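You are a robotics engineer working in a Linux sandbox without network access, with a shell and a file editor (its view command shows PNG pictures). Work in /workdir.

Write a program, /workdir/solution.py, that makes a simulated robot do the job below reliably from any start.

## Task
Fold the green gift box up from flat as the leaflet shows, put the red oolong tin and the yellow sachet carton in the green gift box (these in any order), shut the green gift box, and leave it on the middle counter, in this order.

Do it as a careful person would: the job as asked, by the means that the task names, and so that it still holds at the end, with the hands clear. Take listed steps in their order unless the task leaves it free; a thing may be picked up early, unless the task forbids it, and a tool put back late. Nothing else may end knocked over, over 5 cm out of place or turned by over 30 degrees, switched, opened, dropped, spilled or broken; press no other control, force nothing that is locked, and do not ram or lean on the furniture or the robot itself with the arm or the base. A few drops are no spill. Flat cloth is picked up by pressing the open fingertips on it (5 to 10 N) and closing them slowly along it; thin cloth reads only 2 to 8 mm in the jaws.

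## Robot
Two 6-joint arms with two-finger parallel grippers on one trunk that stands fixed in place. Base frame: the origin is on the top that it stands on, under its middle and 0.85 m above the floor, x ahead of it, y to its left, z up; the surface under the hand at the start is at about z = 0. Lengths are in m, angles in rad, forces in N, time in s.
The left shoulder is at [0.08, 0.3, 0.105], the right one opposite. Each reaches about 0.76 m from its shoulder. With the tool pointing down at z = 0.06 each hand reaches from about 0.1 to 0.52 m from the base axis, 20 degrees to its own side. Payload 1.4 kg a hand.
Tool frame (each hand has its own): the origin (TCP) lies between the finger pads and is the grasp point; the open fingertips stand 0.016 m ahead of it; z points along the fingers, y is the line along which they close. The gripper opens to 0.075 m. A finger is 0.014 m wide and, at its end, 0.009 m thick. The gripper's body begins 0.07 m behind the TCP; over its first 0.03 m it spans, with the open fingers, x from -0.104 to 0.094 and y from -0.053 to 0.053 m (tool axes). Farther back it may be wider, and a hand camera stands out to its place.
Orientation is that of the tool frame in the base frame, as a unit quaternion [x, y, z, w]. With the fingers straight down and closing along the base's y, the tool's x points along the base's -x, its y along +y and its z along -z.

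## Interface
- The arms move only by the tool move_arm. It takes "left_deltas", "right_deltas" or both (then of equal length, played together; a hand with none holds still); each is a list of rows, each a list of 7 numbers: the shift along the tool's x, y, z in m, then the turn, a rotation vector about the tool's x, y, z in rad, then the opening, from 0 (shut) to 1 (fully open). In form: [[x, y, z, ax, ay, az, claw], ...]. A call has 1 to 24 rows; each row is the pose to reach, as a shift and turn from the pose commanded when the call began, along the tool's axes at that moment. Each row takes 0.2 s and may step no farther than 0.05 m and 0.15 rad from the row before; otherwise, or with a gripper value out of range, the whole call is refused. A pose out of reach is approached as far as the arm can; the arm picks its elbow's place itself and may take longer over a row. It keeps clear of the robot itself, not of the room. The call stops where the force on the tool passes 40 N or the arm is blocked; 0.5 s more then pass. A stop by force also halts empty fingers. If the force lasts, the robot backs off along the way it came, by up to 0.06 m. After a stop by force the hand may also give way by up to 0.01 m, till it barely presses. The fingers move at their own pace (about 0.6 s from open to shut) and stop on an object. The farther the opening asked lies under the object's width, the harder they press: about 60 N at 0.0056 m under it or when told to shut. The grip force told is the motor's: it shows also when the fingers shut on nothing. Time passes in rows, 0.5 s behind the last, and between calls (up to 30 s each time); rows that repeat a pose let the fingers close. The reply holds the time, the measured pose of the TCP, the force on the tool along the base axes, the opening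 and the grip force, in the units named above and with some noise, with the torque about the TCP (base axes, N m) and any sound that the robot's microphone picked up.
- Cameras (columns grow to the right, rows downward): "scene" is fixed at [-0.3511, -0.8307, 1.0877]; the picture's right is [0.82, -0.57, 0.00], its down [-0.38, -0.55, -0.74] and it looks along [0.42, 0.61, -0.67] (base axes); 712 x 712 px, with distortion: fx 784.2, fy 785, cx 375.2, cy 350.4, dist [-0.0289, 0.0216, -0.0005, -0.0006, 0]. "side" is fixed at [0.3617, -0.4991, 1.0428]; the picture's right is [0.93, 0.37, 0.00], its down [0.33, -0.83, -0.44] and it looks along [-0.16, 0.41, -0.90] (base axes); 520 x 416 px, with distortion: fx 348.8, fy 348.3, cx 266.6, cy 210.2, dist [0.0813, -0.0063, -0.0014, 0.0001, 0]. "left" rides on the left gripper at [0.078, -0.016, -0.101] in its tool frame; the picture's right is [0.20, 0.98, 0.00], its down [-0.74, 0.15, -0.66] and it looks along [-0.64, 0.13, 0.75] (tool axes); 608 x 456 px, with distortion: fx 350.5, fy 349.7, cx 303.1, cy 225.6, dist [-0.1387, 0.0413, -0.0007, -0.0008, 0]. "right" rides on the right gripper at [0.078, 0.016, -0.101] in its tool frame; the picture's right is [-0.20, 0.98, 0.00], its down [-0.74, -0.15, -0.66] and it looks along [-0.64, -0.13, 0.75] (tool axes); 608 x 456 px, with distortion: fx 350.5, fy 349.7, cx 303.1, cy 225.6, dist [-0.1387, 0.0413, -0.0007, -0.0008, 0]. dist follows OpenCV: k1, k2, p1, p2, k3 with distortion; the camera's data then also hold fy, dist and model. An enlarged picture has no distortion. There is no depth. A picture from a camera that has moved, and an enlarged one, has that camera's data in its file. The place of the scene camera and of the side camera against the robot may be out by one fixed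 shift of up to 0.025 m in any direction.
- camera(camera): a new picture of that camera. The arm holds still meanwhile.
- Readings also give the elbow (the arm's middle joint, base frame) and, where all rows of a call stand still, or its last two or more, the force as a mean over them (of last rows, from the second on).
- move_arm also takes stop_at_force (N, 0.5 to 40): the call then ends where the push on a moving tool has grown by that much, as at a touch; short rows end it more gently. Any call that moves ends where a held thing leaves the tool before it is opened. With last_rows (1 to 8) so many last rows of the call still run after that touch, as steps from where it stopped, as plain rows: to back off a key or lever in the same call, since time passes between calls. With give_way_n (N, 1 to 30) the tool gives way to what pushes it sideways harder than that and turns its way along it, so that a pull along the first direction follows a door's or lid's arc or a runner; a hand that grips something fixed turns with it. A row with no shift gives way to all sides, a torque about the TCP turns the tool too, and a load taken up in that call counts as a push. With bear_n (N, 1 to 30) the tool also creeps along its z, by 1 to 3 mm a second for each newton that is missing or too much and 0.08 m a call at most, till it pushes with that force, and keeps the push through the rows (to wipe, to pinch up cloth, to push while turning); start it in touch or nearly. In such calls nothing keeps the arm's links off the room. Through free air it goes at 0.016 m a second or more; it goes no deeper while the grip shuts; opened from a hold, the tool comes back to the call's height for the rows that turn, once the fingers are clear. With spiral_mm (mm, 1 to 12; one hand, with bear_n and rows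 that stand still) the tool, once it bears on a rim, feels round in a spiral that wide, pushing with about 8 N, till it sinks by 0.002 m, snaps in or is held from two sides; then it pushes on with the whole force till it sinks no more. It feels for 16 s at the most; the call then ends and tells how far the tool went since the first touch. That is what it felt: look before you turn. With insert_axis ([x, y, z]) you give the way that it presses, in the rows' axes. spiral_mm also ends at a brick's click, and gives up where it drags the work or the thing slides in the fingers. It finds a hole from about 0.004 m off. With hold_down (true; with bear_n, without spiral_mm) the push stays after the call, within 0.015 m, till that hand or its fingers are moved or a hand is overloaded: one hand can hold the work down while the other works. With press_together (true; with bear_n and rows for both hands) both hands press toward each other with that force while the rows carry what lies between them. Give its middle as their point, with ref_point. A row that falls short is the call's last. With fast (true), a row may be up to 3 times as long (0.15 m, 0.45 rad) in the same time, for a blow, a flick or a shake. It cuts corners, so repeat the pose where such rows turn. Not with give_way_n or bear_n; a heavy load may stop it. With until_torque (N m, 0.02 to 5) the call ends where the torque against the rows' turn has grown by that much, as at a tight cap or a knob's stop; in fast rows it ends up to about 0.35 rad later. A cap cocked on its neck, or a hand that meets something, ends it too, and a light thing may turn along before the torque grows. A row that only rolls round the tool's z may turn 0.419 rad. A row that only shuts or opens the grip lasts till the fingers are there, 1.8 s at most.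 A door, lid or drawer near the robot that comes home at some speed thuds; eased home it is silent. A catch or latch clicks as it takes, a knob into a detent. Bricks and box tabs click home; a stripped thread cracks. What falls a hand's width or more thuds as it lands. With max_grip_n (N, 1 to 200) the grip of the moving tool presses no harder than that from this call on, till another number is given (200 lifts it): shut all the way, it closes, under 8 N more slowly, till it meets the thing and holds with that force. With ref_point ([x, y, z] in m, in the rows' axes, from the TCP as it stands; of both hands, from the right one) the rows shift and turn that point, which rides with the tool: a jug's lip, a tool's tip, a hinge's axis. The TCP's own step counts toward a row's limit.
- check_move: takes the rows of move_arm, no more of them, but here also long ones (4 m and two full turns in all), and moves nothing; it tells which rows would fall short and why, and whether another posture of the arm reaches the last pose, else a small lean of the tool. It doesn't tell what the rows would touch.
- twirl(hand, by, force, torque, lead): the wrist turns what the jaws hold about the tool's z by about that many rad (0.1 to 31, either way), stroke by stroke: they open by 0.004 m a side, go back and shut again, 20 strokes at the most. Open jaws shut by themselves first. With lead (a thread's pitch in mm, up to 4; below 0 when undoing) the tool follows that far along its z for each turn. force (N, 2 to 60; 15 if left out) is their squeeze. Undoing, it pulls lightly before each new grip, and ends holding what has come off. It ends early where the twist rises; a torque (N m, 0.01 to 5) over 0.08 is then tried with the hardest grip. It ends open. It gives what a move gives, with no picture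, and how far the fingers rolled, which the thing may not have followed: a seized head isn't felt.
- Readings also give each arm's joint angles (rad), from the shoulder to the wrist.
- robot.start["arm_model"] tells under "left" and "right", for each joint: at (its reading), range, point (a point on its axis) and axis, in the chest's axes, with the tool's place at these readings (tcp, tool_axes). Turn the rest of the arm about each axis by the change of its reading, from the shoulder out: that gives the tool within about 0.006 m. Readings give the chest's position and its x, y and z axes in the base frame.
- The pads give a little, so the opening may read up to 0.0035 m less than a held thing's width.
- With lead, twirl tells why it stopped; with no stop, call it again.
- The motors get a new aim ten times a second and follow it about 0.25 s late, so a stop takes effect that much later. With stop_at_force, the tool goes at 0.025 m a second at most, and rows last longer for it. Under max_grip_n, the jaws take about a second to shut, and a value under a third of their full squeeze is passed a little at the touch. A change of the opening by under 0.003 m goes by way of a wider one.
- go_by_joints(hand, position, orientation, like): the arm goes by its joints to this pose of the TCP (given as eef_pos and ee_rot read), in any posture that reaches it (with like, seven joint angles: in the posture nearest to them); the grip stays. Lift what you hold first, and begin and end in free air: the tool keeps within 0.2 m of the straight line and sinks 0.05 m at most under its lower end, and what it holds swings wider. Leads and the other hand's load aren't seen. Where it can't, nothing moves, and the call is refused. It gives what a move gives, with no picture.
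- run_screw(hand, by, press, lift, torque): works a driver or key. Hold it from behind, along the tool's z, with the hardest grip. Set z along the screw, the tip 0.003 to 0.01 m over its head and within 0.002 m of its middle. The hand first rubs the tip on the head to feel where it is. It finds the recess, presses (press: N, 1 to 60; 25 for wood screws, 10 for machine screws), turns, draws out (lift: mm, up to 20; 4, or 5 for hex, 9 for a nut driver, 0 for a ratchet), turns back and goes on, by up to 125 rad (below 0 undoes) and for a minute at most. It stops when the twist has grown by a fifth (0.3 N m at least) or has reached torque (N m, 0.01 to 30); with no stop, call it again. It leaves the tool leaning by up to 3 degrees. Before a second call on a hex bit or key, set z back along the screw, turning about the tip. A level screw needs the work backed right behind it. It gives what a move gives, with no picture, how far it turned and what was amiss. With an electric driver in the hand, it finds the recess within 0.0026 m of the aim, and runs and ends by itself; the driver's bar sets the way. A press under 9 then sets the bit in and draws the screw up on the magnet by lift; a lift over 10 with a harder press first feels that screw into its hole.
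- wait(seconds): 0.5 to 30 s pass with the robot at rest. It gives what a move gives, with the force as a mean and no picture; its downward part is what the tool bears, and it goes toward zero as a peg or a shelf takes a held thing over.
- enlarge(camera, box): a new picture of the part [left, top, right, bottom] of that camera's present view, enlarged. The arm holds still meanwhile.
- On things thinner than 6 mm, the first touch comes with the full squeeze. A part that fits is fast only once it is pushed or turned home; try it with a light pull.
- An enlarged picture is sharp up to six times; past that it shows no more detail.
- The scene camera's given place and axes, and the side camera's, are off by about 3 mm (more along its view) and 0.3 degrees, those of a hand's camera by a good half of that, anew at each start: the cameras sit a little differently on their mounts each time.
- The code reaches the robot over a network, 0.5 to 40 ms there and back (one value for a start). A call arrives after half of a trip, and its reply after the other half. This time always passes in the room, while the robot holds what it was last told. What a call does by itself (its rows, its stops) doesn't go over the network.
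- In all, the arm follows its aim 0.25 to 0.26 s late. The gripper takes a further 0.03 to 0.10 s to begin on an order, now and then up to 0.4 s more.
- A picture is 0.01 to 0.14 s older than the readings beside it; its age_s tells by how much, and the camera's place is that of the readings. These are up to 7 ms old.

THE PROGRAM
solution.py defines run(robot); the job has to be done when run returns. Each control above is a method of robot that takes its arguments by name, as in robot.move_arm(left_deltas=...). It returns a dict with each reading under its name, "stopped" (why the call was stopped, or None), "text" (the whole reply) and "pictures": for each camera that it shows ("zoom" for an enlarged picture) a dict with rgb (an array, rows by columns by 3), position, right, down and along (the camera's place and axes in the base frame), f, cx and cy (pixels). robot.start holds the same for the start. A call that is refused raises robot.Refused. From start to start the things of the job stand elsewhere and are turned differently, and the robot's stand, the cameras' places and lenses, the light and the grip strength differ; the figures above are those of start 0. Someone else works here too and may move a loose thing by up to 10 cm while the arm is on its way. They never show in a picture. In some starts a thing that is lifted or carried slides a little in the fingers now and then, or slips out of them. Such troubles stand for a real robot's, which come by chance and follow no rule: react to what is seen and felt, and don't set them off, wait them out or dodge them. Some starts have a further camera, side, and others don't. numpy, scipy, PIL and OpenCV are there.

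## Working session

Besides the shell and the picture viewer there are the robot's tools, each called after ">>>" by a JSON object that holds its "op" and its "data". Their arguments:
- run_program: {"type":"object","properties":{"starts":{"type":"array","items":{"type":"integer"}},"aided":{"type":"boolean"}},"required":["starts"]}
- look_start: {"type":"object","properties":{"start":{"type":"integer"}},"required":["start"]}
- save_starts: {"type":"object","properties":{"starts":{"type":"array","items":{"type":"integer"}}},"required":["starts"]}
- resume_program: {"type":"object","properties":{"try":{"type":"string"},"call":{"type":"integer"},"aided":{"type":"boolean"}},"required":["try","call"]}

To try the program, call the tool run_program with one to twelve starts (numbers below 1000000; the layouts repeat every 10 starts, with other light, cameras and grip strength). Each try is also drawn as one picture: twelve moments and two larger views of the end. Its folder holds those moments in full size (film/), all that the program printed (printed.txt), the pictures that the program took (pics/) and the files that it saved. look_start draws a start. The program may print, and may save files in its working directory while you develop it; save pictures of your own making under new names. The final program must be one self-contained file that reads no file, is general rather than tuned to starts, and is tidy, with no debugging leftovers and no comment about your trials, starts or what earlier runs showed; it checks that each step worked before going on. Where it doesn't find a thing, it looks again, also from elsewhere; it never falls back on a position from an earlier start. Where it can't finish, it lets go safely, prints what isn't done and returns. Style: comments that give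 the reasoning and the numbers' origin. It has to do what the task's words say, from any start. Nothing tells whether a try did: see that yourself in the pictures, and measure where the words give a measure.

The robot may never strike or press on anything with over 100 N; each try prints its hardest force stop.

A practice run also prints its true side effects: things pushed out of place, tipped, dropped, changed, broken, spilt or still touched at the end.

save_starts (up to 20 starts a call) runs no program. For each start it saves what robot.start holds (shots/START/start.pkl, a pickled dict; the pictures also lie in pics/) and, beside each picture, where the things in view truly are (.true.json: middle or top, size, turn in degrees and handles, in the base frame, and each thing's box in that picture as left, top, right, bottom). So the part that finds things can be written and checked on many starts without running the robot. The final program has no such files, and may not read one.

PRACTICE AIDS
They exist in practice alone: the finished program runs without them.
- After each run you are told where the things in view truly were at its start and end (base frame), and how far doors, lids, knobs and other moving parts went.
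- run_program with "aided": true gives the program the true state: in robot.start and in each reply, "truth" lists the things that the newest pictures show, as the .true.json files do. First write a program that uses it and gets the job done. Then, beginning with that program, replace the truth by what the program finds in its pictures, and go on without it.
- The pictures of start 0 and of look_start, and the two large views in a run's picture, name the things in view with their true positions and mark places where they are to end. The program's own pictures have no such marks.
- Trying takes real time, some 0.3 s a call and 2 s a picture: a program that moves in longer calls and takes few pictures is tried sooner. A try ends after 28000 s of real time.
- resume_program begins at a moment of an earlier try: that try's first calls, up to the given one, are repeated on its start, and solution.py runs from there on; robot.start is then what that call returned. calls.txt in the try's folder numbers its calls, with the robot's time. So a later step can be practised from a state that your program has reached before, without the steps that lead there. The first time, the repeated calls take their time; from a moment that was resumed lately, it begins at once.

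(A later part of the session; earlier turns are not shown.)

```bash
cd /workdir; cat src/f_job.py
```

```text
# ---------------------------------------------------------------------------------- the steps
# Folded card springs back: a crease held at some angle for five seconds comes to rest at about
# 0.66 x (angle - 12). So each is folded well past the angle that it is to keep. Of several creases
# in a row, the first to break takes all the folding; so the holder is set right beside the one meant.

SETTLE = 5


def rest_angle(folded):
    return .66 * (folded - 12)


class Job(Bench):
    """The steps of the leaflet, and the choice of the next one."""

    def __init__(self, robot):
        super().__init__(robot)
        self.tries = collections.Counter()
        self.rolled = None    # the side whose wall was rolled in last

    # Making room.

    def tuck_is_free(self):
        """Whether a finger fits between the blank's far end and the leaflet, where both hands reach."""
        ends = apply(self.box(), [[TUCK_END, 45, 0], [TUCK_END, -45, 0]])
        lenient = 6 * (self.tries['pull_back',] > 1)
        return (265 < ends[:, 0].max() < self.before_leaflet(28, 400) and abs(ends[:, 1].mean() - 100) < 35 + 2 * lenient
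                and abs(wrap(self.world.state[5])) < 20 + lenient)

    def plan_pull(self, notch, away):
        """For a fingertip in this notch of the blank: the cost of the straight stroke that best frees the tuck,
        the stroke, and where the blank then lies."""
        strokes, ends = grid(range(-102, 103, 6), range(-240, 241, 8), [0]), np.array([[TUCK_END, 45, 0], [TUCK_END, -45, 0]])
        limit = max(apply(self.box(), ends)[:, 0].max(), self.before_leaflet(20, 420)) + 2
        # Sliding friction acts at u = 55 with a radius of gyration of 135 mm (from the blank's outline).
        lever, places, lack = np.cross(Z, notch - 55 * X), np.tile(self.world.state[[0, 1, 5]], (len(strokes), 1)), 0
        for _ in range(12):
            frames = flats(places)
            step = swing(np.swapaxes(frames, 1, 2), strokes / 12)
            turning = step @ lever / (135 ** 2 + lever @ lever)
            push = step - np.outer(turning, lever)
            places = places + np.c_[swing(frames, push - np.outer(turning, 55 * Y))[:, :2], np.degrees(turning)]
            tips = carry(flats(places)[:, None], ends)
            # A notch takes no push out of it, and the leaflet must not be touched.
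            lack += np.maximum(push * away, 0).sum(1) + np.maximum(tips[..., 0].max(1) - limit, 0)
        far, yaw = tips[..., 0].max(1), abs(wrap(places[:, 2]))
        miss = (2 * np.maximum(far - self.before_leaflet(42, 380), 0) + np.maximum(290 - far, 0)
                + np.maximum(abs(tips[..., 1].mean(1) - 98) - 12, 0) + 3 * np.maximum(yaw - 14, 0) + .8 * yaw)
        costs = 20 * lack + miss + .1 * length(strokes) + 99 * (length(strokes) < 20)
        return costs.min(), strokes[np.argmin(costs)], places[np.argmin(costs)]

    def hook(self, point, stroke):
        """The hand and orientation with most room for a stroke on the counter, and that room. The hand leans the
        way that it goes: a tip pushed ahead of the hand would jam on the counter."""
        options = [(-99, 'left', None)]
        for hand in HANDS:
            parked = self.parking(OTHER[hand])
            for off, tilt, camera in grid((0, -40, 40), (12, 22), range(0, 360, 30)):
                R = aimed(bearing(-stroke) + off, tilt, camera)
                poses = [standing(point + shift, R) for shift in (NIL, stroke)]
                # The finger's slanting edge would ride up on the card.
                if R[:, 0] @ unit(stroke) > -.45 and min(self.posture(hand, T)[1] for T in poses) > .05:
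                    options.append((min(self.ease(hand, T, 0, parked) for T in poses), hand, R))
        return max(options, key=lambda option: option[0])

    def pull_back(self):
        """A fingertip on the counter, hooked into a notch of the blank's outline, slides and turns it."""
        self.release()
        # Where the tip sits and the way out: beside the tuck, where there is most room, and by the side flaps.
        notches = [(np.array([u, v * side, 0]), np.array([np.sign(u), side, 0]), handicap)
                   for side in LETTER for u, v, handicap in ((213, 81.5, 0), (61, 136.5, 25), (-61, 136.5, 25))]
        for notch, away, _ in sorted(notches, key=lambda option: self.plan_pull(*option[:2])[0] + option[2]):
            beside = notch + 6 * away
            room, hand, R = self.hook(apply(self.box(), beside), self.plan_pull(notch, away)[1])
            if room > 0:
                break
        else:
            raise Trouble('no hand can get at the blank')
        self.park(OTHER[hand])
        self.approach(hand, standing(beside, self.box()[:3, :3].T @ R), 18 * Z, 0)
        B, (_, stroke, place) = self.box(), self.plan_pull(notch, away)
        level = up(self.feel({hand: standing(apply(B, beside), R)})[hand])
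        first, last = (level @ standing(apply(B, notch) + shift, R) for shift in (NIL, stroke))
        self.move(hand, way(level @ standing(apply(B, beside), R), force=-2 * Z), way(first, force=unit(stroke) - 2 * Z), last, rest=2)
        off = pose(flat(*place)[:3, :3] @ (6 * away)) @ last
        self.move(hand, way(up(2) @ off, force=NIL), up(40) @ off, step=10)
        self.world.expect(flat(*place))
        self.look([hand])

    # Raising a flat panel. No finger fits under it, so the back of the shut jaws presses on its
    # end and takes it up by friction. From the counter that holds to 45 degrees, which leaves the
    # panel ajar; a second pass then sets the fingers lower than the edge and can go all the way.

    def lift_edge(self, hand, crease, along, orientation, angle, holder, force):
        point, axis, out = HINGE[crease]
        panel, reach = {'tuck': ('tuck', TUCK_END - LID_END), 'front': ('front', HEIGHT)}.get(
            crease, ('inner' + crease[-1], INNER_END - OUTER_END))
        start = max(self.world.angles[crease], 0)

        def edge(bent):
            return apply(fold({crease: bent})[panel], point + along * axis + reach * out - CARD / 2 * Z)

        below = np.clip(edge(start)[2] - 2, 0, 13) if start > 6 else 0
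        start, level = (start if below else 0), 0

        def touch(bent, off=0, above=0):
            R = orientation(bent)
            lower = below * (Z if bent < 90 else fold({crease: bent})[panel][:3, :3] @ out)
            return at(edge(bent) - lower + off * out + (level + above) * Z, R, [0, -8 * np.sign(R[:, 1] @ out), 16])

        def push(bent):
            return -out * np.interp(bent, [45, 90, 150], [force, 3, 1.5]) + Z * np.interp(bent, [90, 150], [0, -3])

        holder(self.box() @ touch(start, 8, 30))
        self.approach(hand, touch(start, 8), (18 + below) * Z, 0)
        if below < 4:
            level = self.feel({hand: self.box() @ touch(start, 6, .4)})[hand] + .4
        self.follow(hand, way(touch(start, 6), force=NIL), touch(start), way(force=push(0)), step=3)
        self.follow(hand, touch(start, 0, 2), step=1)
        rising = np.linspace(start + 2, angle, 12)[1:]
        self.follow(hand, *[way(touch(bent), force=push(bent)) for bent in rising], step=4 if angle < 60 else 6)
        self.wait(SETTLE if angle > 100 else 3)
        rest = .9 * rest_angle(angle)
        self.follow(hand, way(touch(angle - 10), force=push(angle) / 3),
                    *[way(touch(bent, 2), force=NIL) for bent in np.linspace(angle - 15, rest, 5)],
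                    touch(rest, 10), touch(rest, 10, 30))
        return max(start - 5, -3), rest_angle(angle) - 2, rest_angle(angle) + 14

    def held_by(self, hand, point, force, *orientations):
        """A holder for lift_edge. The other hand goes near its work first, while it still has a way there."""
        def holder(waiting):
            if not self.holds(hand, point):
                self.release()
                self.travel(OTHER[hand], waiting, 0)
                self.pin(hand, point, force, *orientations)
        return holder

    def lift_tuck(self):
        """The tuck becomes the handle for all that hangs on the back wall."""
        ajar = self.world.angles['tuck'] > 12
        holder = self.held_by('right', (160, -35), 25, *[aimed(azimuth, 35, camera) for camera, azimuth in grid((290, 260), (20, 45))])
        outcome = self.lift_edge('left', 'tuck', 0, lambda bent: aimed(180, -3, 90), 90 if ajar else 46, holder, 5.5 if ajar else 7)
        self.inspect('left', {'tuck': outcome})

    def pinch_tuck(self):
        """Gives the grip's pose in the tuck's frame. A tuck that leans out is set upright by the shutting jaws."""
        self.release()
        self.park('right')
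        angles = self.world.angles
        upright = max(angles['tuck'], 90 - angles['back'] - angles['lid'])
        grip = inv(fold({'tuck': 90})['tuck']) @ at(HINGE['tuck'][0] + [0, 3, 14], aimed(0, 0, 90))
        T = fold({**angles, 'tuck': upright})['tuck'] @ grip
        wide = pose([28 * np.sin(np.radians(upright - angles['tuck'])) + 2, 0, 0]) @ T
        self.approach('left', wide, 45 * Z, 68)
        self.follow('left', wide, step=12)
        self.shut_on_card('left', T, 'tuck', step=3)
        self.world.expect(angles={'tuck': upright})
        return T

    def front_place(self):
        """Turned like this, the blank's front lies clear of the post, the raised lid clear of the leaflet, and the
        back wall's right ear clear of that arm's foot."""
        x = self.before_leaflet(172, 213)
        return flat(x, 40, np.interp(x, [180, 205], [-23, -28]))

    def slide(self, hand, T, to):
        self.follow(hand, T, box=to, step=12, twist=2.3, rest=1)
        self.world.expect(to)

    def raise_lid(self):
        """Bends the back crease by the tuck, which makes the blank short enough to be slid out from under the post."""
        T = self.pinch_tuck()
        start = self.world.angles['back']
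        self.slide('left', T, flat(self.before_leaflet(270, 125), 90, 0))
        self.look()
        self.holder = None    # the left hand keeps its pinch while the right one pins a side flap
        self.pin('right', (25, -170), 25, aimed(90, 20, 180))
        back, tuck = HINGE['back'][0], HINGE['tuck'][0]
        grip = about(back, start * Y) @ inv(self.box()) @ self.arms['left'].meant

        def raised(angle, pull):
            # The tuck is let out and the hand leant over, or the wrist would run out of travel;
            # a pull of 2 mm keeps lid and back wall in line.
            return (about(back, -angle * Y) @ pose([pull * min(1, angle / 20), 0, 0])
                    @ about(tuck, np.interp(angle, [0, 30, 100], [0, 20, 65]) * Y)
                    @ about(tuck + 15 * Z, -np.interp(angle, [30, 70], [0, 15]) * X) @ grip)

        self.follow('left', *[raised(angle, 2) for angle in np.linspace(start, 85, 13)[1:]], step=10)
        self.wait(SETTLE)
        self.follow('left', *[raised(angle, 0) for angle in np.linspace(85, 48, 5)[1:]], step=10)
        self.world.expect(angles={'back': 45, 'tuck': 58})
        self.release()
        self.holder = 'left', 'tuck'
        self.park('right')
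        self.slide('left', raised(48, 0), self.front_place())
        self.release()
        self.inspect('left', {'back': (-3, 38, 60), 'tuck': (20, 48, 80), 'lid': (-12, 0, 45)})

    def slide_by_tuck(self):
        self.slide('left', self.pinch_tuck(), self.front_place())
        self.release()
        self.inspect('left', {'tuck': (20, 50, 80)})

    # Leaflet, picture 2: front and back walls.

    def lift_front(self):
        def orientation(bent):    # leaning aside keeps the wrist off the raised lid
            return turn(X, -np.interp(bent, [45, 90, 120], [0, 25, 30])) @ aimed(0, np.interp(bent, [45, 90, 144], [-3, 0, 15]), 90)

        ajar = self.world.angles['front'] > 12
        outcome = self.lift_edge('left', 'front', 38, orientation, 144 if ajar else 46,
                                 self.held_by('right', (7, -37), 25, aimed(135, 32, 255)), 6 if ajar else 8)
        if ajar:
            self.release()
        self.inspect('left', {'front': outcome, 'front earL': (-20, -5, 10)} if ajar else {'front': outcome})

    def fold_back(self):
        """Pinched by its ear, the back wall can be folded against the counter. Past 137 degrees the ears
        bear on the floor, and a fingertip of the other hand presses it on to about 149."""
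        self.release()
        self.park('left')
        start, x = self.world.angles['back'], self.before_leaflet(131, 255)
        midway, to = flat(x, 58, 0), flat(x, 58, np.interp(x, [225, 255], [16, 2]))    # or the right arm folds up on itself
        # The fingers lie in the ear's plane: steeper, they would touch the wing; flatter, the camera meets the arm's foot.
        grip = at([HALF_DEPTH + 40, -100, CARD / 2], np.c_[heading(222), Z, heading(132)])
        self.pinch('right', fold({'back': start})['back'] @ grip, 'back ear', 48, 30)
        places = [mix(self.box(), midway, share) for share in (.25, .5, .75, 1)] + [mix(midway, to, share) for share in (.1, .4, .7, 1)]
        self.move('right', *[way(place @ fold({'back': angle})['back'] @ grip, force=-3 * Z)
                             for place, angle in zip(places, np.linspace(start, 137, 9)[1:])], step=10, rest=1)
        self.world.expect(to, {'back': 133, 'lid': 0})
        self.look(ranges={'back': (100, 145), 'lid': (-25, 15)})
        angles = self.world.angles

        def press(angle):
            return against({**angles, 'back': angle}, 'back', (HALF_DEPTH + 50, 45), aimed(270, 15, 200))

        self.approach('left', press(angles['back'] - 4), [8, 0, 20], 0)
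        self.follow('left', press(angles['back'] - 4), way(press(angles['back']), force=-3 * Z), step=4)
        self.release()
        self.follow('left', *[way(press(angle), force=-6 * Z) for angle in (145, 151, 156)], step=3)
        self.wait(SETTLE + 1)
        self.follow('left', way(press(140), force=NIL), press(125), pose([5, 5, 0]) @ press(110),
                    pose([15, 30, 0]) @ press(100), pose([20, 90, 15]) @ press(100), step=10)
        self.world.expect(angles={'back earL': -12, 'back earR': -12, 'lid': 0, 'back': 85})
        self.park('right')
        self.inspect('left', {'back': (40, 85, 110), 'front': (50, 82, 100), 'lid': (-20, 0, 25), 'tuck': (20, 48, 70)})

    # Pictures 3 to 5, one side after the other: the hand of that side works and the other one holds.

    def side_place(self, side):
        return flat(self.before_leaflet(135, 242), -35 * side, 0)

    def break_top(self, side):
        """The crease over the outer wall must be broken first. Else the inner wall alone folds, and lands on the ears."""
        hand, other, k = HAND_AT[side], HAND_AT[-side], LETTER[side]
        point = (-10, 101 * side)
        if not self.holds(other, point) and np.any(np.greater(gap(self.box(), self.side_place(side)), (18, 8))):
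            self.release()
            self.park(hand)
            self.hold_front(other, self.side_place(side), 2)
        outcome = self.lift_edge(hand, 'top' + k, -20 * side, lambda bent: aimed(270, -3, 180, side), 50,
< truncated lines 262-450 >
..., name):
        return abs(self.width(hand) - ITEMS[name][1]) < 6

    def check_grip(self, hand, name):
        if not self.in_jaws(hand, name):
            raise Trouble(f'the {name} is not in the jaws')

    def unhand(self, hand):
        self.arms[hand].load = None
        self.move(hand, way(opening=min(self.width(hand) + 8, OPEN)), rest=4, max_grip_n=200)

    def put_down(self, hand, tilt=12):
        """Lays what the hand holds on the counter, outside the arm's foot and clear of the blank."""
        name, side = self.arms[hand].load, SIGN[hand]
        G = max((at([x, y * side, 7.5], aimed(yaw, tilt, 180 + yaw, side)) for y, x, yaw in grid((400, 440), (260, 300), (30, 0, 60))),
                key=lambda G: self.ease(hand, G, OPEN))
        self.travel(hand, up(35) @ G)
        self.move(hand, G, step=6, rest=1)
        self.unhand(hand)
        self.move(hand, way(up(60) @ G, OPEN), step=12)
        self.note_item(name, pose([*G[:2, 3], ITEMS[name][2] / 2], turn(Z, bearing(G[:3, 0]))))
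        self.locate(name, hand)

    def set_aside(self, name):
        if name not in self.world.items:
            self.locate(name)
        if self.in_the_way(name):
            hand, tilt, _ = self.pick(name)
            self.put_down(hand, tilt)
            self.park(hand)

    def count_in(self, name, hand):
        """Looks into the box, and counts the item as packed if it lies between the walls."""
        height = CARD + sum(ITEMS[other][2] for other in self.packed)
        spots = apply(self.box(), grid((-20, 0, 20), (-40, -20, 0, 20, 40), [height + 17]))
        self.face(hand, spots.mean(0), spots, lambda rays: rays.any(1).sum())
        views = self.look([hand])
        T = self.world.find_item(views + [self.view(source, spots, 90) for source in self.fixed], name, spots.mean(0), height)
        if T is not None and np.all(abs(apply(inv(self.box()), T[:3, 3])[:2]) < (HALF_DEPTH - 12, HALF_WIDTH - 25)):
            self.packed.append(name)
            self.note_item(name, None)
        self.park(hand)
        return name in self.packed

    def pack(self, name):
        """The open jaws would not fit in the box, so the item is let go 25 mm over its place, under the
        overhang of the tuck. It comes in from the front, with the hand leant back."""
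        self.release()
        self.park(*HANDS)
        self.look()
        if self.tries['pack', name] > 1 and self.count_in(name, 'right'):    # it may have slipped out over the box
            return
        hand, tilt, off = self.pick(name)
        side = SIGN[hand]
        G = at([7, (off - 4) * side, 35], turn(Y, -14) @ aimed(270, tilt, 90, side))
        over, outside = pose([-22, 0, 55]) @ G, pose([-82, 0, 65]) @ G
        self.approach(hand, outside, NIL, None)
        self.check_grip(hand, name)
        self.follow(hand, over, G, rest=1)
        self.unhand(hand)
        self.follow(hand, over, outside, step=12)
        self.count_in(name, hand)

    # Pictures 6 and 7: the wings, and the lid with its tuck.

    def fold_wing(self, side):
        """From the side, the front finger sweeps the wing round while the other one passes behind the lid;
        then the jaws squeeze it flat on the lid."""
        hand, wing = HAND_AT[side], 'wing' + LETTER[side]
        if not self.holds(HAND_AT[-side], 'front wall'):
            self.release()
            self.park(hand)
        self.hold_front(HAND_AT[-side], flat(self.before_leaflet(135, 235), -20 * side, 0), 8)
        now, R = self.world.angles, aimed(270, 68, 90, side)

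        def sweep(angle, back, lid, reach, force):
            angles, point = {**now, wing: angle, 'back': back, 'lid': lid}, (148, side * (WING_FOOT + reach))
            opening = np.clip(72 - apply(fold(angles)[wing], [*point, 0])[0], 0, 62) if angle > 30 else 0
            T = against(angles, wing, point, R, opening, [0, -np.sign(R[0, 1]) * (opening / 2 + 4), 16])
            return way(T, opening, force * inward(angles, wing))

        def squeeze(ahead, opening):
            return way(at(apply(fold({'back': 87})['lid'], [150, 46 * side, CARD]) - ahead * X, R), opening, NIL)

        # The lid yields to the push until the wing's crease breaks, and to the other side afterwards.
        keys = [(12, 90, 6, 32, 3), (28, 90, 10, 34, 4.5), (50, 90, 8, 36, 3.5), (70, 90, 4, 34, 2.5),
                (90, 89, 0, 32, 2), (112, 87, -3, 31, 2), (132, 86, -5, 30, 3)]
        first = sweep(now[wing], now['back'], now['lid'], 30, 0)
        behind = pose(-6 * inward(now, wing)) @ first[0]
        self.approach(hand, behind, [5, 45 * side, 15], first[1])
        self.follow(hand, behind, step=6)
        self.follow(hand, first, *[sweep(*key) for key in keys if key[0] > now[wing] + 8], step=7)
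        for opening in (22, 5):
            self.follow(hand, squeeze(opening / 2 - 3, opening), step=5, rest=3)
        self.wait(SETTLE)
        T = squeeze(28, OPEN)    # the front finger must clear the wing's end as that springs back
        self.follow(hand, T, step=35, rest=2)
        self.follow(hand, T[0] @ up(-70))
        self.inspect(hand, {wing: (-10, 92, 130), 'lid': (-15, 0, 30), 'tuck': (20, 48, 80)})

    def shut_lid(self):
        """The jaws straddle the ridge between lid and tuck. Pressing down, the front finger folds the tuck under;
        then the hand swings the lid down with the tuck held in, and at last one finger presses it home."""
        to = flat(self.before_leaflet(125, 245), -28, -20)    # turned so that the right wrist has its travel
        if np.any(np.greater(gap(self.box(), to), (15, 6))) and self.world.angles['lid'] < 20:
            if not self.holds('left', 'front wall'):
                self.release()
                self.park('right')
            self.hold_front('left', to, 2)
        self.release()
        if self.world.angles['lid'] < 20:
            self.park('left')
            self.look()
        else:    # on a lid that is half down already, the push on the tuck would slide the box
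            self.park('right')
            self.press_wall(1, at([0, HALF_WIDTH + 2, HEIGHT + CARD], aimed(270, 38, 180)), 12, [4])
        now = self.world.angles

        def astride(lid, tuck, reach, lean, clear, ahead, down):
            poses = fold({'back': 90, 'lid': lid, 'tuck': tuck})
            point, R = apply(poses['tuck'], [LID_END + reach, 0, 0]), turn(Y, lean - lid) @ aimed(270, 24, 90, -1)
            across = R[:, 1] * np.sign(R[0, 1])
            opening = np.clip(apply(inv(poses['lid']), point)[2] / -(across @ poses['lid'][:3, 2]) + clear, 0, OPEN)
            return way(at(point + across * opening / 2, R), opening, [-ahead, 0, -down])

        # On the way down the rear finger keeps 14 mm behind the lid, or it would land on the ridge and tip the box.
        lid = min(now['lid'] + now['back'] - 90, 47)
        folding = [(lid, tuck, 42, 8 + (tuck - 45) / 19 + .38 * lid, 14, 0, 2) for tuck in (85, 105, 124) if tuck > now['tuck'] + 5]
        # The tuck's end clears the front wall, at a lid angle of 57, only if it is folded past 107. By then a push
        # would slide the box, so the jaws pinch the ridge instead, till the wings stop the tuck at about 118.
        swinging = [(5, 124, 44, 14, 0, 1, 3), (18, 124, 44, 18, -1, 2.5, 4), (33, 124, 44, 22, -2, 1.5, 4),
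                    (46, 124, 44, 26, -3, .5, 3), (57, 122, 42, 30, -3, 0, 3)]
        entering = [(66, 113, 32, 32, -3, 0, 3), (75, 106, 24, 38, 0, 0, 3)]
        T, opening, _ = astride(now['lid'] + now['back'] - 90, now['tuck'], 42, 8 + .38 * lid, 14, 0, 0)
        self.approach('right', up(6) @ T, 15 * Z, opening)
        self.follow('right', up(6) @ T, *[astride(*key) for key in folding + [key for key in swinging if key[0] > lid + 3]], step=6)
        self.follow('right', *[astride(*key) for key in entering], step=6)
        self.release()
        self.follow('right', self.on_lid(75, 2), step=4, rest=1)
        self.press_home()

    @staticmethod
    def on_lid(lid, force):
        """The front finger of the open jaws on the lid, 25 mm behind the tuck."""
        R = turn(Y, -28) @ aimed(270, 20, 90, -1)
        point = apply(fold({'back': 90, 'lid': lid})['lid'], [187, 0, 0])
        return way(at(point, R, [0, 35 * np.sign(R[0, 1]), 16]), 70, -force * Z)

    def press_home(self):
        """A lid whose tuck has stayed outside springs half open again, and shows green where the counter should
        be. The hand keeps clear of such a lid till it has seen that there is none."""
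        self.follow('right', self.on_lid(82, 3), self.on_lid(90, 3), self.on_lid(90, 9), step=4, rest=1)
        self.wait(3)
        T, _, _ = self.on_lid(90, 0)
        self.follow('right', way(T, force=NIL), up(100) @ T, step=8)
        shut, sprung, used, areas = {'lid': 90, 'tuck': 89}, {'lid': 54, 'tuck': 52}, [], 0
        self.world.expect(angles=sprung)
        points = apply(fold(self.world.angles, self.box())['tuck'], grid((230, 260), range(-60, 61, 20), [0]))
        for _ in range(4):
            areas += self.world.green_beyond([self.view('right')] + [self.view(source, points, 90) for source in self.fixed], shut)
            if areas.sum() > 1500:
                break
            used.append(self.face('right', points.mean(0), points, lambda rays: rays.any(1).sum(), used))
        if areas[0] < areas[1] / 2:
            self.inspect('right', {'lid': (74, 90, 95), 'tuck': (87, 89, 91)})
        else:
            self.inspect('right', {'lid': (40, 54, 75), 'tuck': (-5, 52, 70)})

    def press_lid(self):
        """Once more, for a lid whose tuck is in but not all the way."""
        self.approach('right', self.on_lid(72, 0)[0], 10 * Z, 70)
        self.press_home()

    # The order of the work.

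    def is_shut(self):
        return self.world.angles['back'] + self.world.angles['lid'] > 172

    def next_step(self):
        """The first thing that the box, as last seen, still needs: a method and its arguments, or None."""
        angles, locked = self.world.angles, self.world.locked
        if not locked:
            for name in ITEMS:
                if self.in_the_way(name):
                    return self.set_aside, name
            if angles['back'] < 26:
                return (self.raise_lid if angles['tuck'] > 36 else self.lift_tuck if self.tuck_is_free() else self.pull_back),
            if angles['front'] < 66 and angles['back'] < 60:
                far = np.any(np.greater(gap(self.box(), self.front_place()), (25, 12)))
                return (self.slide_by_tuck if far else self.lift_front),
            untouched = max(angles[name] for name in CREASES if 'ear' in name or 'top' in name) < 12
            if angles['back'] < (79 if untouched and self.tries['fold_back',] < 2 else 68):
                return self.fold_back,
        if self.rolled and not self.clicked and self.tries['seat_tab', self.rolled] < 3:
            return self.seat_tab, self.rolled
        for side, k in LETTER.items():
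            if 'outer' + k in locked:
                continue
            if angles['outer' + k] + angles['top' + k] + angles['inner' + k] < 11:
                return self.break_top, side
            for wall in ('back', 'front'):
                if angles[f'{wall} ear{k}'] < 68 and angles['outer' + k] < 30:
                    return self.fold_ear, side, wall
            if angles['outer' + k] < 30:
                return self.raise_side, side
            leaning = angles['back'] < 84 and not locked and self.tries['set_back_upright', side] < 2
            return (self.set_back_upright if leaning else self.roll_side), side
        for name in ('carton', 'tin'):
            if name not in self.packed:
                return self.pack, name
        if not self.is_shut():
            for side, k in LETTER.items():
                # Only wings that lean inward stop the tuck from being folded so far that it loses its spring.
                if angles['wing' + k] < (95 if self.tries['fold_wing', side] < 3 else 76) and angles['lid'] < 20:
                    return self.fold_wing, side
            if angles['lid'] > 70 and angles['tuck'] > 80:
                return (self.press_lid,) if self.tries['press_lid',] < 2 else None
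            if angles['tuck'] < 25 or angles['lid'] > 62:
                raise Trouble('the tuck cannot be got at')
            return self.shut_lid,
        return None

    def let_go(self):
        """Ends every grip and push gently and takes the hands away, whatever else has gone wrong."""
        self.holder = None
        self.wait(1)    # jaws that have lost their item go on shutting
        for hand, arm in self.arms.items():
            if arm.load and not self.in_jaws(hand, arm.load):
                arm.load = None
            with contextlib.suppress(Trouble):
                if arm.load:
                    self.put_down(hand)
                arm.meant, arm.force = self.tool(hand), NIL    # a move that was cut short is not taken up again
                self.move(hand, way(), max_grip_n=200)
                self.withdraw(hand, min(self.width(hand) + 25, OPEN) if self.width(hand) > .7 else 0, 35)
        for hand in HANDS:
            with contextlib.suppress(Trouble):
                self.park(hand)

    def recover(self):
        """After a mishap nothing is taken for granted: the box is measured again from both sides."""
        self.let_go()
        for hand in HANDS:
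            points = rim(self.world.angles, self.world.box)
            self.face(hand, apply(self.box(), 45 * Z), points, lambda rays: rays.any(1).sum())
        self.look(HANDS)
        self.park(*HANDS)

    def missing(self):
        checks = {'the box is not folded up': len(self.world.locked) == 10,
                  **{f'the {name} is not in the box': name in self.packed for name in ITEMS},
                  'the lid is not shut': self.is_shut()}
        return [lack for lack, fine in checks.items() if not fine]

    def work(self):
        """Does step after step, each a few times at most."""
        while step := self.next_step():
            method, *arguments = step
            label = method.__name__, *arguments
            self.tries[label] += 1
            if self.tries[label] > 10:
                raise Trouble(f'there is no way on from the step {method.__name__}')
            try:
                method(*arguments)
            except Trouble as trouble:
                print(f'Starting afresh after {method.__name__}: {trouble}')
                with contextlib.suppress(Trouble):
                    self.recover()
        self.release()
        self.park(*HANDS)


def run(robot):
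    job = Job(robot)
    try:
        job.get_bearings()
        job.work()
    except Trouble as trouble:
        print('Giving up:', trouble)
        job.let_go()
    print('Not done: ' + '; '.join(job.missing()) if job.missing() else 'The box is folded, packed and shut.')
```

```bash
cd /workdir; sed -n 255,455p src/f_job.py
```

```text
        hand, other, k = HAND_AT[side], HAND_AT[-side], LETTER[side]
        point = (-10, 101 * side)
        if not self.holds(other, point) and np.any(np.greater(gap(self.box(), self.side_place(side)), (18, 8))):
            self.release()
            self.park(hand)
            self.hold_front(other, self.side_place(side), 2)
        outcome = self.lift_edge(hand, 'top' + k, -20 * side, lambda bent: aimed(270, -3, 180, side), 50,
                                 self.held_by(other, point, 22, aimed(45, 36, 195, side)), 6)
        self.inspect(hand, {'top' + k: outcome, 'inner' + k: (-5, 1, 30), 'outer' + k: (-3, 0, 30)})

    def fold_ear(self, side, wall):
        """Pushes low on the ear: higher up, the push would tip its wall over instead."""
        hand, ear = HAND_AT[side], f'{wall} ear{LETTER[side]}'
        self.hold_front(HAND_AT[-side], self.side_place(side))
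        # fold, and the hand's azimuth, tilt and camera that keep it clear of the lid and the other hand
        table = {'back': [(0, 308, 45, 220), (45, 308, 45, 218), (90, 305, 45, 218), (120, 300, 46, 222), (150, 300, 46, 225)],
                 'front': [(0, 325, 35, 205), (45, 320, 35, 220), (90, 310, 35, 225), (120, 300, 35, 232), (150, 290, 35, 235)]}[wall]
        start, point = self.world.angles[ear], ((HALF_DEPTH + 11) * (1 if wall == 'back' else -1), side * (EAR_FOOT + 40))

        def push(angle, force=0):
            angles = {'back': 87, 'front': 88, ear: angle}
            return way(against(angles, ear, point, aimed(*blend(angle, table), side)), force=force * inward(angles, ear))

        behind = pose(3 * Z - 6 * push(start, 1.5)[2]) @ push(start)[0]
        self.approach(hand, behind, [0, 10 * side, 18], 0)
        self.follow(hand, behind, step=6)
        self.follow(hand, *[push(angle, 1.5) for angle in np.linspace(start, 136, 13)], step=10)
        self.wait(SETTLE)
        self.follow(hand, *[push(angle) for angle in np.linspace(136, 78, 6)], pose([0, 40 * side, 30]) @ push(78)[0], step=12)
        self.inspect(hand, {ear: (-20, 84, 120)})

    @staticmethod
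    def astride_side(side, point, tilt, forward, opening):
        """Jaws that open across a side wall, with the edge of the outer pad at a point."""
        return at(point, turn(X, -side * tilt) @ aimed(0, forward, 180), [0, side * opening / 2, 16])

    def raise_side(self, side):
        """Sets the inner wall upright with one finger, pinches it, and bends the outer wall's foot by it."""
        hand, k = HAND_AT[side], LETTER[side]
        self.hold_front(HAND_AT[-side], self.side_place(side))
        angles = self.world.angles

        def end(top):
            return apply(fold({'outer' + k: angles['outer' + k] * (90 - top) / 70, 'top' + k: top})['inner' + k], [-22, side * INNER_END, 0])

        start = angles['top' + k] + angles['inner' + k]
        below = np.clip(end(start)[2] - 2.5, 0, 13)

        def touch(top, off=0, force=0):
            point = end(top) + [0, side * off, -below]
            opening = np.clip(abs(point[1]) - 132, 18, OPEN)    # the inner finger stays over the outer wall
            return way(self.astride_side(side, point, 3, np.interp(top, [35, 88], [0, 20]), opening), opening, -side * force * Y)

        def held(outer):
            level = turn(X, -side * 8 * outer / 90)
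            crease = apply(fold({'outer' + k: outer})['outer' + k], [-8, side * OUTER_END, CARD / 2])
            return at(crease + 38 * level[:, 2], level @ aimed(0, 20, 180))

        T, opening, _ = touch(start, 7)
        self.approach(hand, T, 22 * Z, opening)
        self.follow(hand, T, step=6)
        self.follow(hand, touch(start), touch(start, force=4), step=3)
        self.follow(hand, *[touch(top, force=np.interp(top, [25, 60, 88], [4, 2.5, 1])) for top in np.linspace(start, 88, 9)[1:]], step=5)
        self.follow(hand, way(held(0), 15, NIL), way(opening=0), step=6, rest=3)
        if self.width(hand) > .7:
            self.follow(hand, *[way(held(outer), force=1.5 * inward({'outer' + k: outer}, 'outer' + k))
                                for outer in np.linspace(0, 90, 9)[1:]], step=7, rest=2)
            self.wait(SETTLE)
            self.follow(hand, *[way(held(outer), force=NIL) for outer in (80, 68, 55)])
        T = inv(self.box()) @ self.arms[hand].meant
        self.follow(hand, way(opening=8), way(up(8) @ T, 45), way(pose([0, 5 * side, 45]) @ T, 52))
        self.inspect(hand, {'outer' + k: (-3, 47, 75), 'top' + k: (-3, 24, 80), 'inner' + k: (-5, 1, 60)})

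    def set_back_upright(self, side):
        """A wall that leans out lifts its ear's corner into the way of the wall that is rolled over it."""
        hand, wing, angles = HAND_AT[side], 'wing' + LETTER[side], self.world.angles
        self.hold_front(HAND_AT[-side], self.side_place(side))

        def push(back):
            return against({**angles, 'back': back}, wing, (165, 98 * side), aimed(284, 46, 115, side))

        behind = pose([8, 0, 0]) @ push(angles['back'])
        self.approach(hand, behind, [6, 25 * side, 15], 0)
        self.follow(hand, behind, push(angles['back']), push(95), step=5, rest=3)
        self.follow(hand, push(78), pose([8, 50 * side, 30]) @ push(78))
        self.inspect(hand, {'back': (60, 88, 100)})

    def roll_side(self, side):
        """One finger sweeps the inner wall up and over the ears; then the jaws, astride the wall, squeeze it home."""
        hand, k = HAND_AT[side], LETTER[side]
        self.hold_front(HAND_AT[-side], self.side_place(side))
        chain = ['outer' + k, 'top' + k, 'inner' + k]
        start = [self.world.angles[name] for name in chain]

        def sweep(angles, tilt, forward, u, opening, force):
            angles, R = dict(zip(chain, angles)), turn(X, -side * tilt) @ aimed(0, forward, 180)
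            T = against(angles, chain[2], (u, side * (TOP_END + 26)), R, opening, [0, -side * (opening / 2 + 4), 16])
            return way(T, opening, force * inward(angles, chain[2]))

        def astride(tilt, opening, depth, outer=90):
            point = apply(fold({chain[0]: outer})[chain[0]], [-1, side * (OUTER_END - depth), 0])
            return way(self.astride_side(side, point, tilt, 33, opening), opening, NIL)

        self.clicked = False
        if sum(start) < 150:
            first = sweep(start, 36, 20, -5, 44, 1.5)
            self.approach(hand, pose([0, 7 * side, 0]) @ first[0], [0, 12 * side, 8], 44)
            self.follow(hand, pose([0, 7 * side, 0]) @ first[0], first,
                        *[sweep(np.maximum(angles, start), *rest) for angles, *rest in (
                            ((70, 45, 5), 36, 30, 0, 44, 1.5), ((90, 55, 8), 36, 35, 3, 44, 1.5),
                            ((90, 75, 10), 34, 36, 3, 42, 2.5), ((90, 92, 12), 30, 36, 2, 40, 3))], step=7)
        else:    # rolled over already: the outer finger sets the wall upright before the other one comes down
            behind = pose([0, 6 * side, 0]) @ astride(45, 58, 13, start[0])[0]
            self.approach(hand, behind, [0, 12 * side, 14], 58)
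            self.follow(hand, behind, *[astride(45, 58, 13, outer) for outer in np.linspace(start[0], 90, 3)], astride(30, 46, 20), step=6)
        if self.world.locked:    # the finished side now holds the walls, and the hands would be too close
            self.release()
            self.park(HAND_AT[-side])
        self.follow(hand, astride(20, 36, 22), astride(8, 32, 32), step=6)
        # The tab must scrape over the floor. Only jaws that reach well down the wall overcome that friction.
        for depth in (44, 49, 49):
            self.follow(hand, astride(0, 28, depth), step=6, rest=1)
            self.follow(hand, way(astride(0, 12, depth)[0], 0), step=6, rest=5)
            if self.width(hand) < 11.5:    # a finished wall is 9.7 mm thick
                break
        # That has pushed the wall's top up. Pressing down while the grip is eased drops the tab into its slot.
        T = self.arms[hand].meant = self.tool(hand)
        self.move(hand, way(T, 0, -18 * Z), rest=1)
        self.move(hand, way(up(-1) @ T, 7), way(up(-3) @ T, 8), way(up(-5) @ T, 9), step=1, rest=2)
        T = astride(0, 9.7, 46)[0]
        self.follow(hand, way(T, 24, NIL), step=35, rest=2)
        self.follow(hand, way(up(10) @ T, 56), up(70) @ T, step=14)
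        self.inspect(hand, {chain[0]: (25, 89, 96), chain[2]: (0, 96, 105), chain[1]: (15, 83, 95)})
        outer, top, inner = (self.world.angles[name] for name in chain)
        if outer > 82 and outer + top + inner > 250:
            self.world.locked.update({chain[0]: 90, chain[1]: 83, chain[2]: 96, 'front ear' + k: 89, 'back ear' + k: 89})
            self.world.expect(angles=self.world.locked)
            self.rolled = side

    def press_wall(self, side, T, down, inwards):
        """Presses on a finished side wall with one inward push after the other. Without that push the box would
        tip over, as the wall stands on the floor's very edge."""
        hand = HAND_AT[side]
        self.release()
        self.approach(hand, T, [0, 5 * side, 14], 0)
        self.holder = hand, T[:2, 3].tolist()
        self.follow(hand, T, *[way(force=[0, -side * push, -down]) for push in inwards], step=4, rest=1)

    def seat_tab(self, side):
        """A tab that has not clicked sticks in the mouth of its slot: a corner of the fingertips presses on the
        middle of the wall's top, and rocks it."""
        T = standing([-6, 72.5 * side, HEIGHT + CARD], turn(X, -28 * side) @ aimed(0, 30, 180))
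        self.press_wall(side, T, 22, (3, 6, 2, 6, 3))
        self.release()
        self.look([HAND_AT[side]])

    # The items.

    def in_the_way(self, name):
        """Whether it lies where the blank is slid about: within 285 mm of the middle between the arms."""
        T = self.world.items.get(name)
        return T is None or np.min(abs(apply(T, grid((-.5, .5), (-.5, .5), [0]) * ITEMS[name])[:, 1])) < 285

    def pick(self, name):
        """Grips an item across its width. Gives the hand, its tilt, and how far off the middle it grips (towards its camera)."""
        self.release()
        T = self.locate(name)
        hand = 'left' if T[1, 3] > 0 else 'right'
        self.park(OTHER[hand])

        def grips(T):
            return [(at([*T[:2, 3], 7] + off * heading(camera), aimed(camera + 180, tilt, camera)), tilt, off)
                    for tilt, camera, off in grid((12, 0, 24), bearing(T[:3, 0]) + np.array([0, 180]), (0, -18, 18))]

        def ease(option):
            return self.ease(hand, option[0], OPEN) - abs(option[1] - 12) / 4 - abs(option[2]) / 3

        for _ in range(4):
            self.travel(hand, up(55) @ max(grips(T), key=ease)[0], OPEN)
            before, T = T, self.locate(name, hand)
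            G, tilt, off = max(grips(T), key=lambda option: ease(option) - gap(option[0], self.tool(hand))[1])
            if norm((T - before)[:2, 3]) < 15 and gap(G, self.tool(hand))[1] < 20:
                break
        else:
            raise Trouble(f'the {name} does not keep still')
        self.move(hand, up(35) @ G, step=10, rest=1)
        self.move(hand, G, stop_at_force=22)
        self.move(hand, way(G, 0), rest=9, max_grip_n=20)    # at this gentle grip the jaws shut by 16 mm a second
        self.check_grip(hand, name)
        self.note_item(name, None)
        self.arms[hand].load = name
        self.move(hand, up(45) @ G, step=10)
        self.check_grip(hand, name)
        return hand, tilt, off

    def in_jaws(self, hand, name):
        return abs(self.width(hand) - ITEMS[name][1]) < 6

    def check_grip(self, hand, name):
        if not self.in_jaws(hand, name):
            raise Trouble(f'the {name} is not in the jaws')
```

```bash
cd /workdir; cat src/e_bench.py
```

```text
# ---------------------------------------------------------------------------------- looking and holding

HAND_AT = {1: 'left', -1: 'right'}
SHUT_TIP = grid((-7, 7), (-8, 8), [16])    # corners of the shut fingertips, as the task gives them


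def against(angles, panel, point, R, opening=0, anchor=TIP):
    """The pose (box frame) that has the fingers just touch a panel's outer face, near a point of the blank."""
    T = fold(angles)[panel]
    tool = at(apply(T, [*point, 0]), R, anchor)
    u, v, z = apply(inv(T) @ tool, fingers(opening)).T
    beside, radii = lookup(OUTSIDE[NAMES.index(panel)], u, v), RADII[:IN_FINGERS]
    depth = z + np.sqrt(np.maximum(radii ** 2 - beside ** 2, 0))
    return pose(-T[:3, 2] * np.max(depth[beside < radii], initial=0)) @ tool


def inward(angles, panel):
    """The way (box frame) in which a push folds this panel."""
    return fold(angles)[panel][:3, 2]


def rim(angles, box=np.eye(4)):
    """Points every 9 mm along the cut edges."""
    return carry(stacked(fold(angles, box))[RIM_PANEL[::3]], RIM_POINT[::3])


def standing(point, R):
    """Shut fingertips with their lowest corner on the level of that point."""
    return up(R[2] @ TIP - np.min(SHUT_TIP @ R[2])) @ at(point, R)


class Bench(Motion):
    """What all steps share: finding things, choosing where to look from, and holding the box."""

    def __init__(self, robot):
        super().__init__(robot)
        self.holder = None    # the hand that holds the box, and where
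        self.packed = []

    def box(self):
        return flat(*self.world.state[[0, 1, 5]])

    def before_leaflet(self, distance, most):
        """An x that keeps this distance from the leaflet's foot."""
        return min(most, self.world.leaflet[0] - distance) if self.world.leaflet else most

    def follow(self, hand, *ways, box=None, **options):
        """Like move, with poses and forces in the box's frame."""
        B = self.box() if box is None else box
        self.move(hand, *[(None if T is None else B @ T, opening, None if force is None else B[:3, :3] @ force)
                          for T, opening, force in map(as_way, ways)], **options)

    def parking(self, hand):
        """Out of the way; stretched out, an arm also hides less from the fixed cameras."""
        options = [at([x, 340 * SIGN[hand], 95], aimed(0, 0, 180)) for x in (370, 300, 230)]
        return options[np.argmax(np.minimum(self.room(hand, [self.posture(hand, T)[0] for T in options], OPEN), 35))]

    def park(self, *hands):
        for hand in hands:
            T = self.parking(hand)
            if np.any(np.greater(gap(self.tool(hand), T), (25, 10))):
                self.travel(hand, T)

    # Looking.

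    def viewpoints(self, hand, target, room=18):
        """Poses with room to spare whose camera has the target in the half of its picture above the fingers."""
        options = []
        for azimuth, elevation, distance in grid(range(0, 360, 30), (32, 46, 60), (230, 290)):
            R = aimed(azimuth + 180, 64 - elevation, azimuth)    # the target lies 26 degrees off the fingers' line
            eye = target + distance * turn(np.cross(heading(azimuth), Z), elevation) @ heading(azimuth)
            T = at(eye, R, self.mounts[hand][:3, 3])
            q, margin = self.posture(hand, T)
            if margin > .16:
                options.append((T, q))
        if not options:
            return []
        spare = self.room(hand, [q for _, q in options], self.arms[hand].opening)
        return [option for option, left in zip(options, spare) if left > room]

    def sight(self, hand, T, points, poses, others):
        """The rays from this hand's camera, were the tool at T, to the points; zero for those it can't see."""
        wide = self.wide[hand]
        wide.pose = T @ self.mounts[hand]
        rays = points - wide.pose[:3, 3]
        far = norm(rays, axis=1)
        rays, pixels = rays / far[:, None], wide.pixels(points)
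        seen = (pixels > 25).all(1) & (pixels < wide.size - 25).all(1) & (cast(poses, wide.pose[:3, 3], rays)[0] > far - 6)
        centres = np.r_[apply(T, np.r_[fingers(self.width(hand)), PALM[:20, :3]]), others] - wide.pose[:3, 3]
        radii, along = np.r_[RADII[:IN_FINGERS + 20], RADII] + 4, rays @ centres.T
        seen &= ~np.any((np.sum(centres ** 2, 1) - along ** 2 < radii ** 2) & (along > 0) & (along < far[:, None]), 1)
        return rays * seen[:, None]

    def face(self, hand, target, points, worth, used=(), room=18):
        """Takes the hand's camera to where the rays to these points are worth most, and not near a posture used
        before. It stays where it is if that is nearly as good."""
        poses, others = fold(self.world.angles, self.world.box), self.body(OTHER[hand])[0]
        here = self.tool(hand), self.posture(hand, self.tool(hand))[0]
        options = [here] + self.viewpoints(hand, target, room)
        merit = np.array([worth(self.sight(hand, T, points, poses, others)) for T, _ in options]) + 1e-6
        merit = merit / merit.max() - [.15 * (i > 0) + .1 * norm(q - here[1]) for i, (_, q) in enumerate(options)]
        merit += [min([1.3] + [norm(q - old) for old in used]) for _, q in options]
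        for best in np.argsort(-merit)[:3]:
            if best == 0 or self.way_is_free(hand, options[best][0]):
                break
        return self.posture(hand, self.tool(hand))[0]

    def way_is_free(self, hand, T):
        try:
            self.travel(hand, T)
        except Blocked:
            return False
        return True

    def look(self, hands=(), ranges=(), earlier=()):
        """Fits the box to enlarged pictures of the fixed cameras and to those of these hands."""
        corners = outlines(fold(self.world.angles, self.world.box)).reshape(-1, 3)
        close = [*earlier, *[self.view(hand) for hand in hands]]
        known = self.world.state.copy(), self.world.covariance.copy()
        views = [self.view(source, corners) for source in self.fixed]
        self.world.update(views + close, dict(ranges))
        if self.world.agreement < POOR_FIT:    # it may have been moved out of the enlarged part
            self.world.state, self.world.covariance = known
            self.world.update([self.view(source, corners, 130) for source in self.fixed] + close, dict(ranges), anew=True)
        return close

    def inspect(self, hand, outcomes):
        """Measures creases after a step. outcomes gives the least, the likely and the largest angle of each."""
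        self.world.expect(angles={name: likely for name, (_, likely, _) in outcomes.items()})
        ranges = {name: (low, high) for name, (low, _, high) in outcomes.items()}
        wanted = list(outcomes)[:2]    # the others merely may have changed on the way
        views, used, panels = [], [], RIM_PANEL[::3]
        for _ in range(3):
            frames = stacked(fold(self.world.angles, self.world.box))[panels]
            points, groups = carry(frames, RIM_POINT[::3]), [panels == NAMES.index(name) for name in wanted]

            def worth(rays):    # a panel's turn shows best in rays along it
                shows = np.sum(np.cross(rays, frames[:, :3, 2]) ** 2, 1)
                return sum(np.sqrt(shows[group].sum()) for group in groups) + .25 * np.sqrt(rays.any(1).sum())

            used.append(self.face(hand, points[np.any(groups, 0)].mean(0), points, worth, used))
            views = self.look([hand], ranges, views)
            if self.world.agreement > POOR_FIT and all(self.world.spread(name) < 4 for name in wanted):
                return

    def approach(self, hand, T, standoff, opening):
        """Stands off a pose of the box's frame, and makes sure that the box and its panels there are where they were."""
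        B, before = self.box(), rim(self.world.angles)
        self.travel(hand, B @ pose(standoff) @ T, opening)
        self.look([hand])
        shifts = length(rim(self.world.angles) - before)[length(before - apply(T, TIP)) < 45]
        if np.any(np.greater(gap(B, self.box()), (15, 7))) or shifts.max(initial=0) > 9 or self.world.agreement < POOR_FIT:
            raise Trouble('the box is not as it was')
        self.follow(hand, pose(standoff) @ T)

    def get_bearings(self):
        """Finds the blank, and calibrates each arm with its camera's pictures of it from varied postures."""
        world = self.world
        world.find_blank([self.wide[source] for source in self.fixed])
        views = [world.beyond_blank(view) for view in self.wide.values()]
        world.find_leaflet(views)
        for hand in HANDS:    # straight back from where the leaflet and the wall are
            T = self.tool(hand)
            self.move(hand, pose([min(0, 250 - T[0, 3]), 0, 0]) @ T, step=35)
        if world.agreement < GOOD_FIT:
            world.find_blank([self.view(source) for source in self.fixed])
        if world.agreement < POOR_FIT:
            raise Trouble('the flat green box is not to be seen')
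        for hand in HANDS:
            used, good = [], 0
            for u, v in [(200, 0), (150, 100), (0, -150), (150, -100), (0, 150), (-60, 0)] * 2:
                points = apply(world.box, RIM_POINT[::3])
                # Until an arm is calibrated it may be 25 mm off, and the blank's place as much again.
                q = self.face(hand, apply(world.box, [u, v, 0]), points,
                              lambda rays: min(rays.any(1).sum(), 60), used, room=50 if good < 2 else 28)
                if any(norm(q - old) < .2 for old in used):
                    continue
                used.append(q)
                view = self.view(hand)
                if world.calibrate(view):
                    views.append(world.beyond_blank(view))
                    good += 1
                elif len(used) % 2 == 0:
                    self.look(ranges={})
                if good == 6:
                    break
            if good < 3:
                raise Trouble(f'the {hand} arm could not be calibrated')
            self.park(hand)
        self.look()
        wide = [self.view(source) for source in self.fixed]
        world.find_leaflet(views + [world.beyond_blank(view) for view in wide])
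        for name in ITEMS:
            self.note_item(name, world.find_item(wide, name))

    def note_item(self, name, T):
        self.world.items.pop(name, None)
        if T is not None:
            self.world.items[name] = T

    def locate(self, name, hand=None):
        """Looks for an item where it was, then over the whole counter, and then with the hands' cameras too."""
        close, T = [self.view(hand)] if hand else [], self.world.items.get(name)
        if T is not None:
            T = self.world.find_item(close + [self.view(source, T[None, :3, 3], 170) for source in self.fixed], name)
        if T is None:
            T = self.world.find_item(close + [self.view(source) for source in self.fixed], name)
        for x, y in grid((260, 130), (-200, 200, -400, 400)):
            if T is None:
                searcher, spots = HAND_AT[np.sign(y)], grid((-60, 0, 60), (-60, 0, 60), [10]) + [x, y, 0]
                self.face(searcher, np.array([x, y, 0]), spots, lambda rays: rays.any(1).sum())
                T = self.world.find_item([self.view(source) for source in (searcher, *self.fixed)], name)
        self.note_item(name, T)
        if T is None:
            raise Trouble(f'the {name} is not to be seen')
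        return T

    # Holding. The card is too light to stay put while a crease is bent.

    def holds(self, hand, where):
        return self.holder == (hand, where)

    def pin(self, hand, point, force, *orientations):
        """Presses the shut fingertips on a panel that lies flat, in the first orientation that has room."""
        if self.holds(hand, point):
            return
        self.release()
        T = max((standing([*point, CARD], R) for R in orientations), key=lambda T: self.ease(hand, self.box() @ T, 0, force=-force * Z))
        self.approach(hand, T, 14 * Z, 0)
        self.holder = hand, point
        T = self.box() @ T
        self.move(hand, way(up(self.feel({hand: T})[hand]) @ T, force=-force * Z))

    def pinch(self, hand, T, where, standoff=35, opening=28):
        """Slides the open jaws over a panel and shuts them. T is in the box's frame."""
        self.release()
        self.approach(hand, T, -standoff * T[:3, 2], opening)
        self.follow(hand, T, step=10)
        self.shut_on_card(hand, T, where)

    def shut_on_card(self, hand, T, where, **options):
        self.holder = hand, where
        self.follow(hand, way(T, 0), rest=4, **options)
        if not .7 < self.width(hand) < 7:    # the pads give, so 3 mm of card read less
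            raise Trouble(f'the jaws missed the {where}')

    def hold_front(self, hand, to, force=9):
        """Pinches the front wall from one side, sets it upright, slides the box to a place and presses it down."""
        side = SIGN[hand]
        along = 34 if 'outer' + LETTER[side] in self.world.locked else 48    # clear of a finished side wall

        def grip(angle):
            return about(HINGE['front'][0], HINGE['front'][1] * (angle - 90)) @ at(
                [-HALF_DEPTH, side * along, 39], aimed(270, 38, 90, side))

        if not self.holds(hand, 'front wall'):
            self.pinch(hand, grip(self.world.angles['front']), 'front wall')
        elif gap(self.box(), to)[0] < 25:
            return
        self.follow(hand, way(grip(89), force=-2 * Z), way(force=-force * Z), box=to, step=12, twist=2.3, rest=1)
        self.world.expect(to, {'front': 89})
        self.look()

    def release(self):
        if self.holder:
            (hand, where), self.holder = self.holder, None
            self.withdraw(hand, *((28, 45) if isinstance(where, str) else (0, 22)))

    def withdraw(self, hand, opening, distance):
        """Ends any push, opens the jaws and draws the fingers back along their length, as far as the arm can."""
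        T = self.tool(hand)
        while distance > 5 and self.posture(hand, T @ up(-distance))[1] < .03:
            distance -= 5
        self.move(hand, way(T, force=NIL), way(opening=opening), *[way()] * (2 * (opening > 0)), T @ up(-distance), step=12)
```

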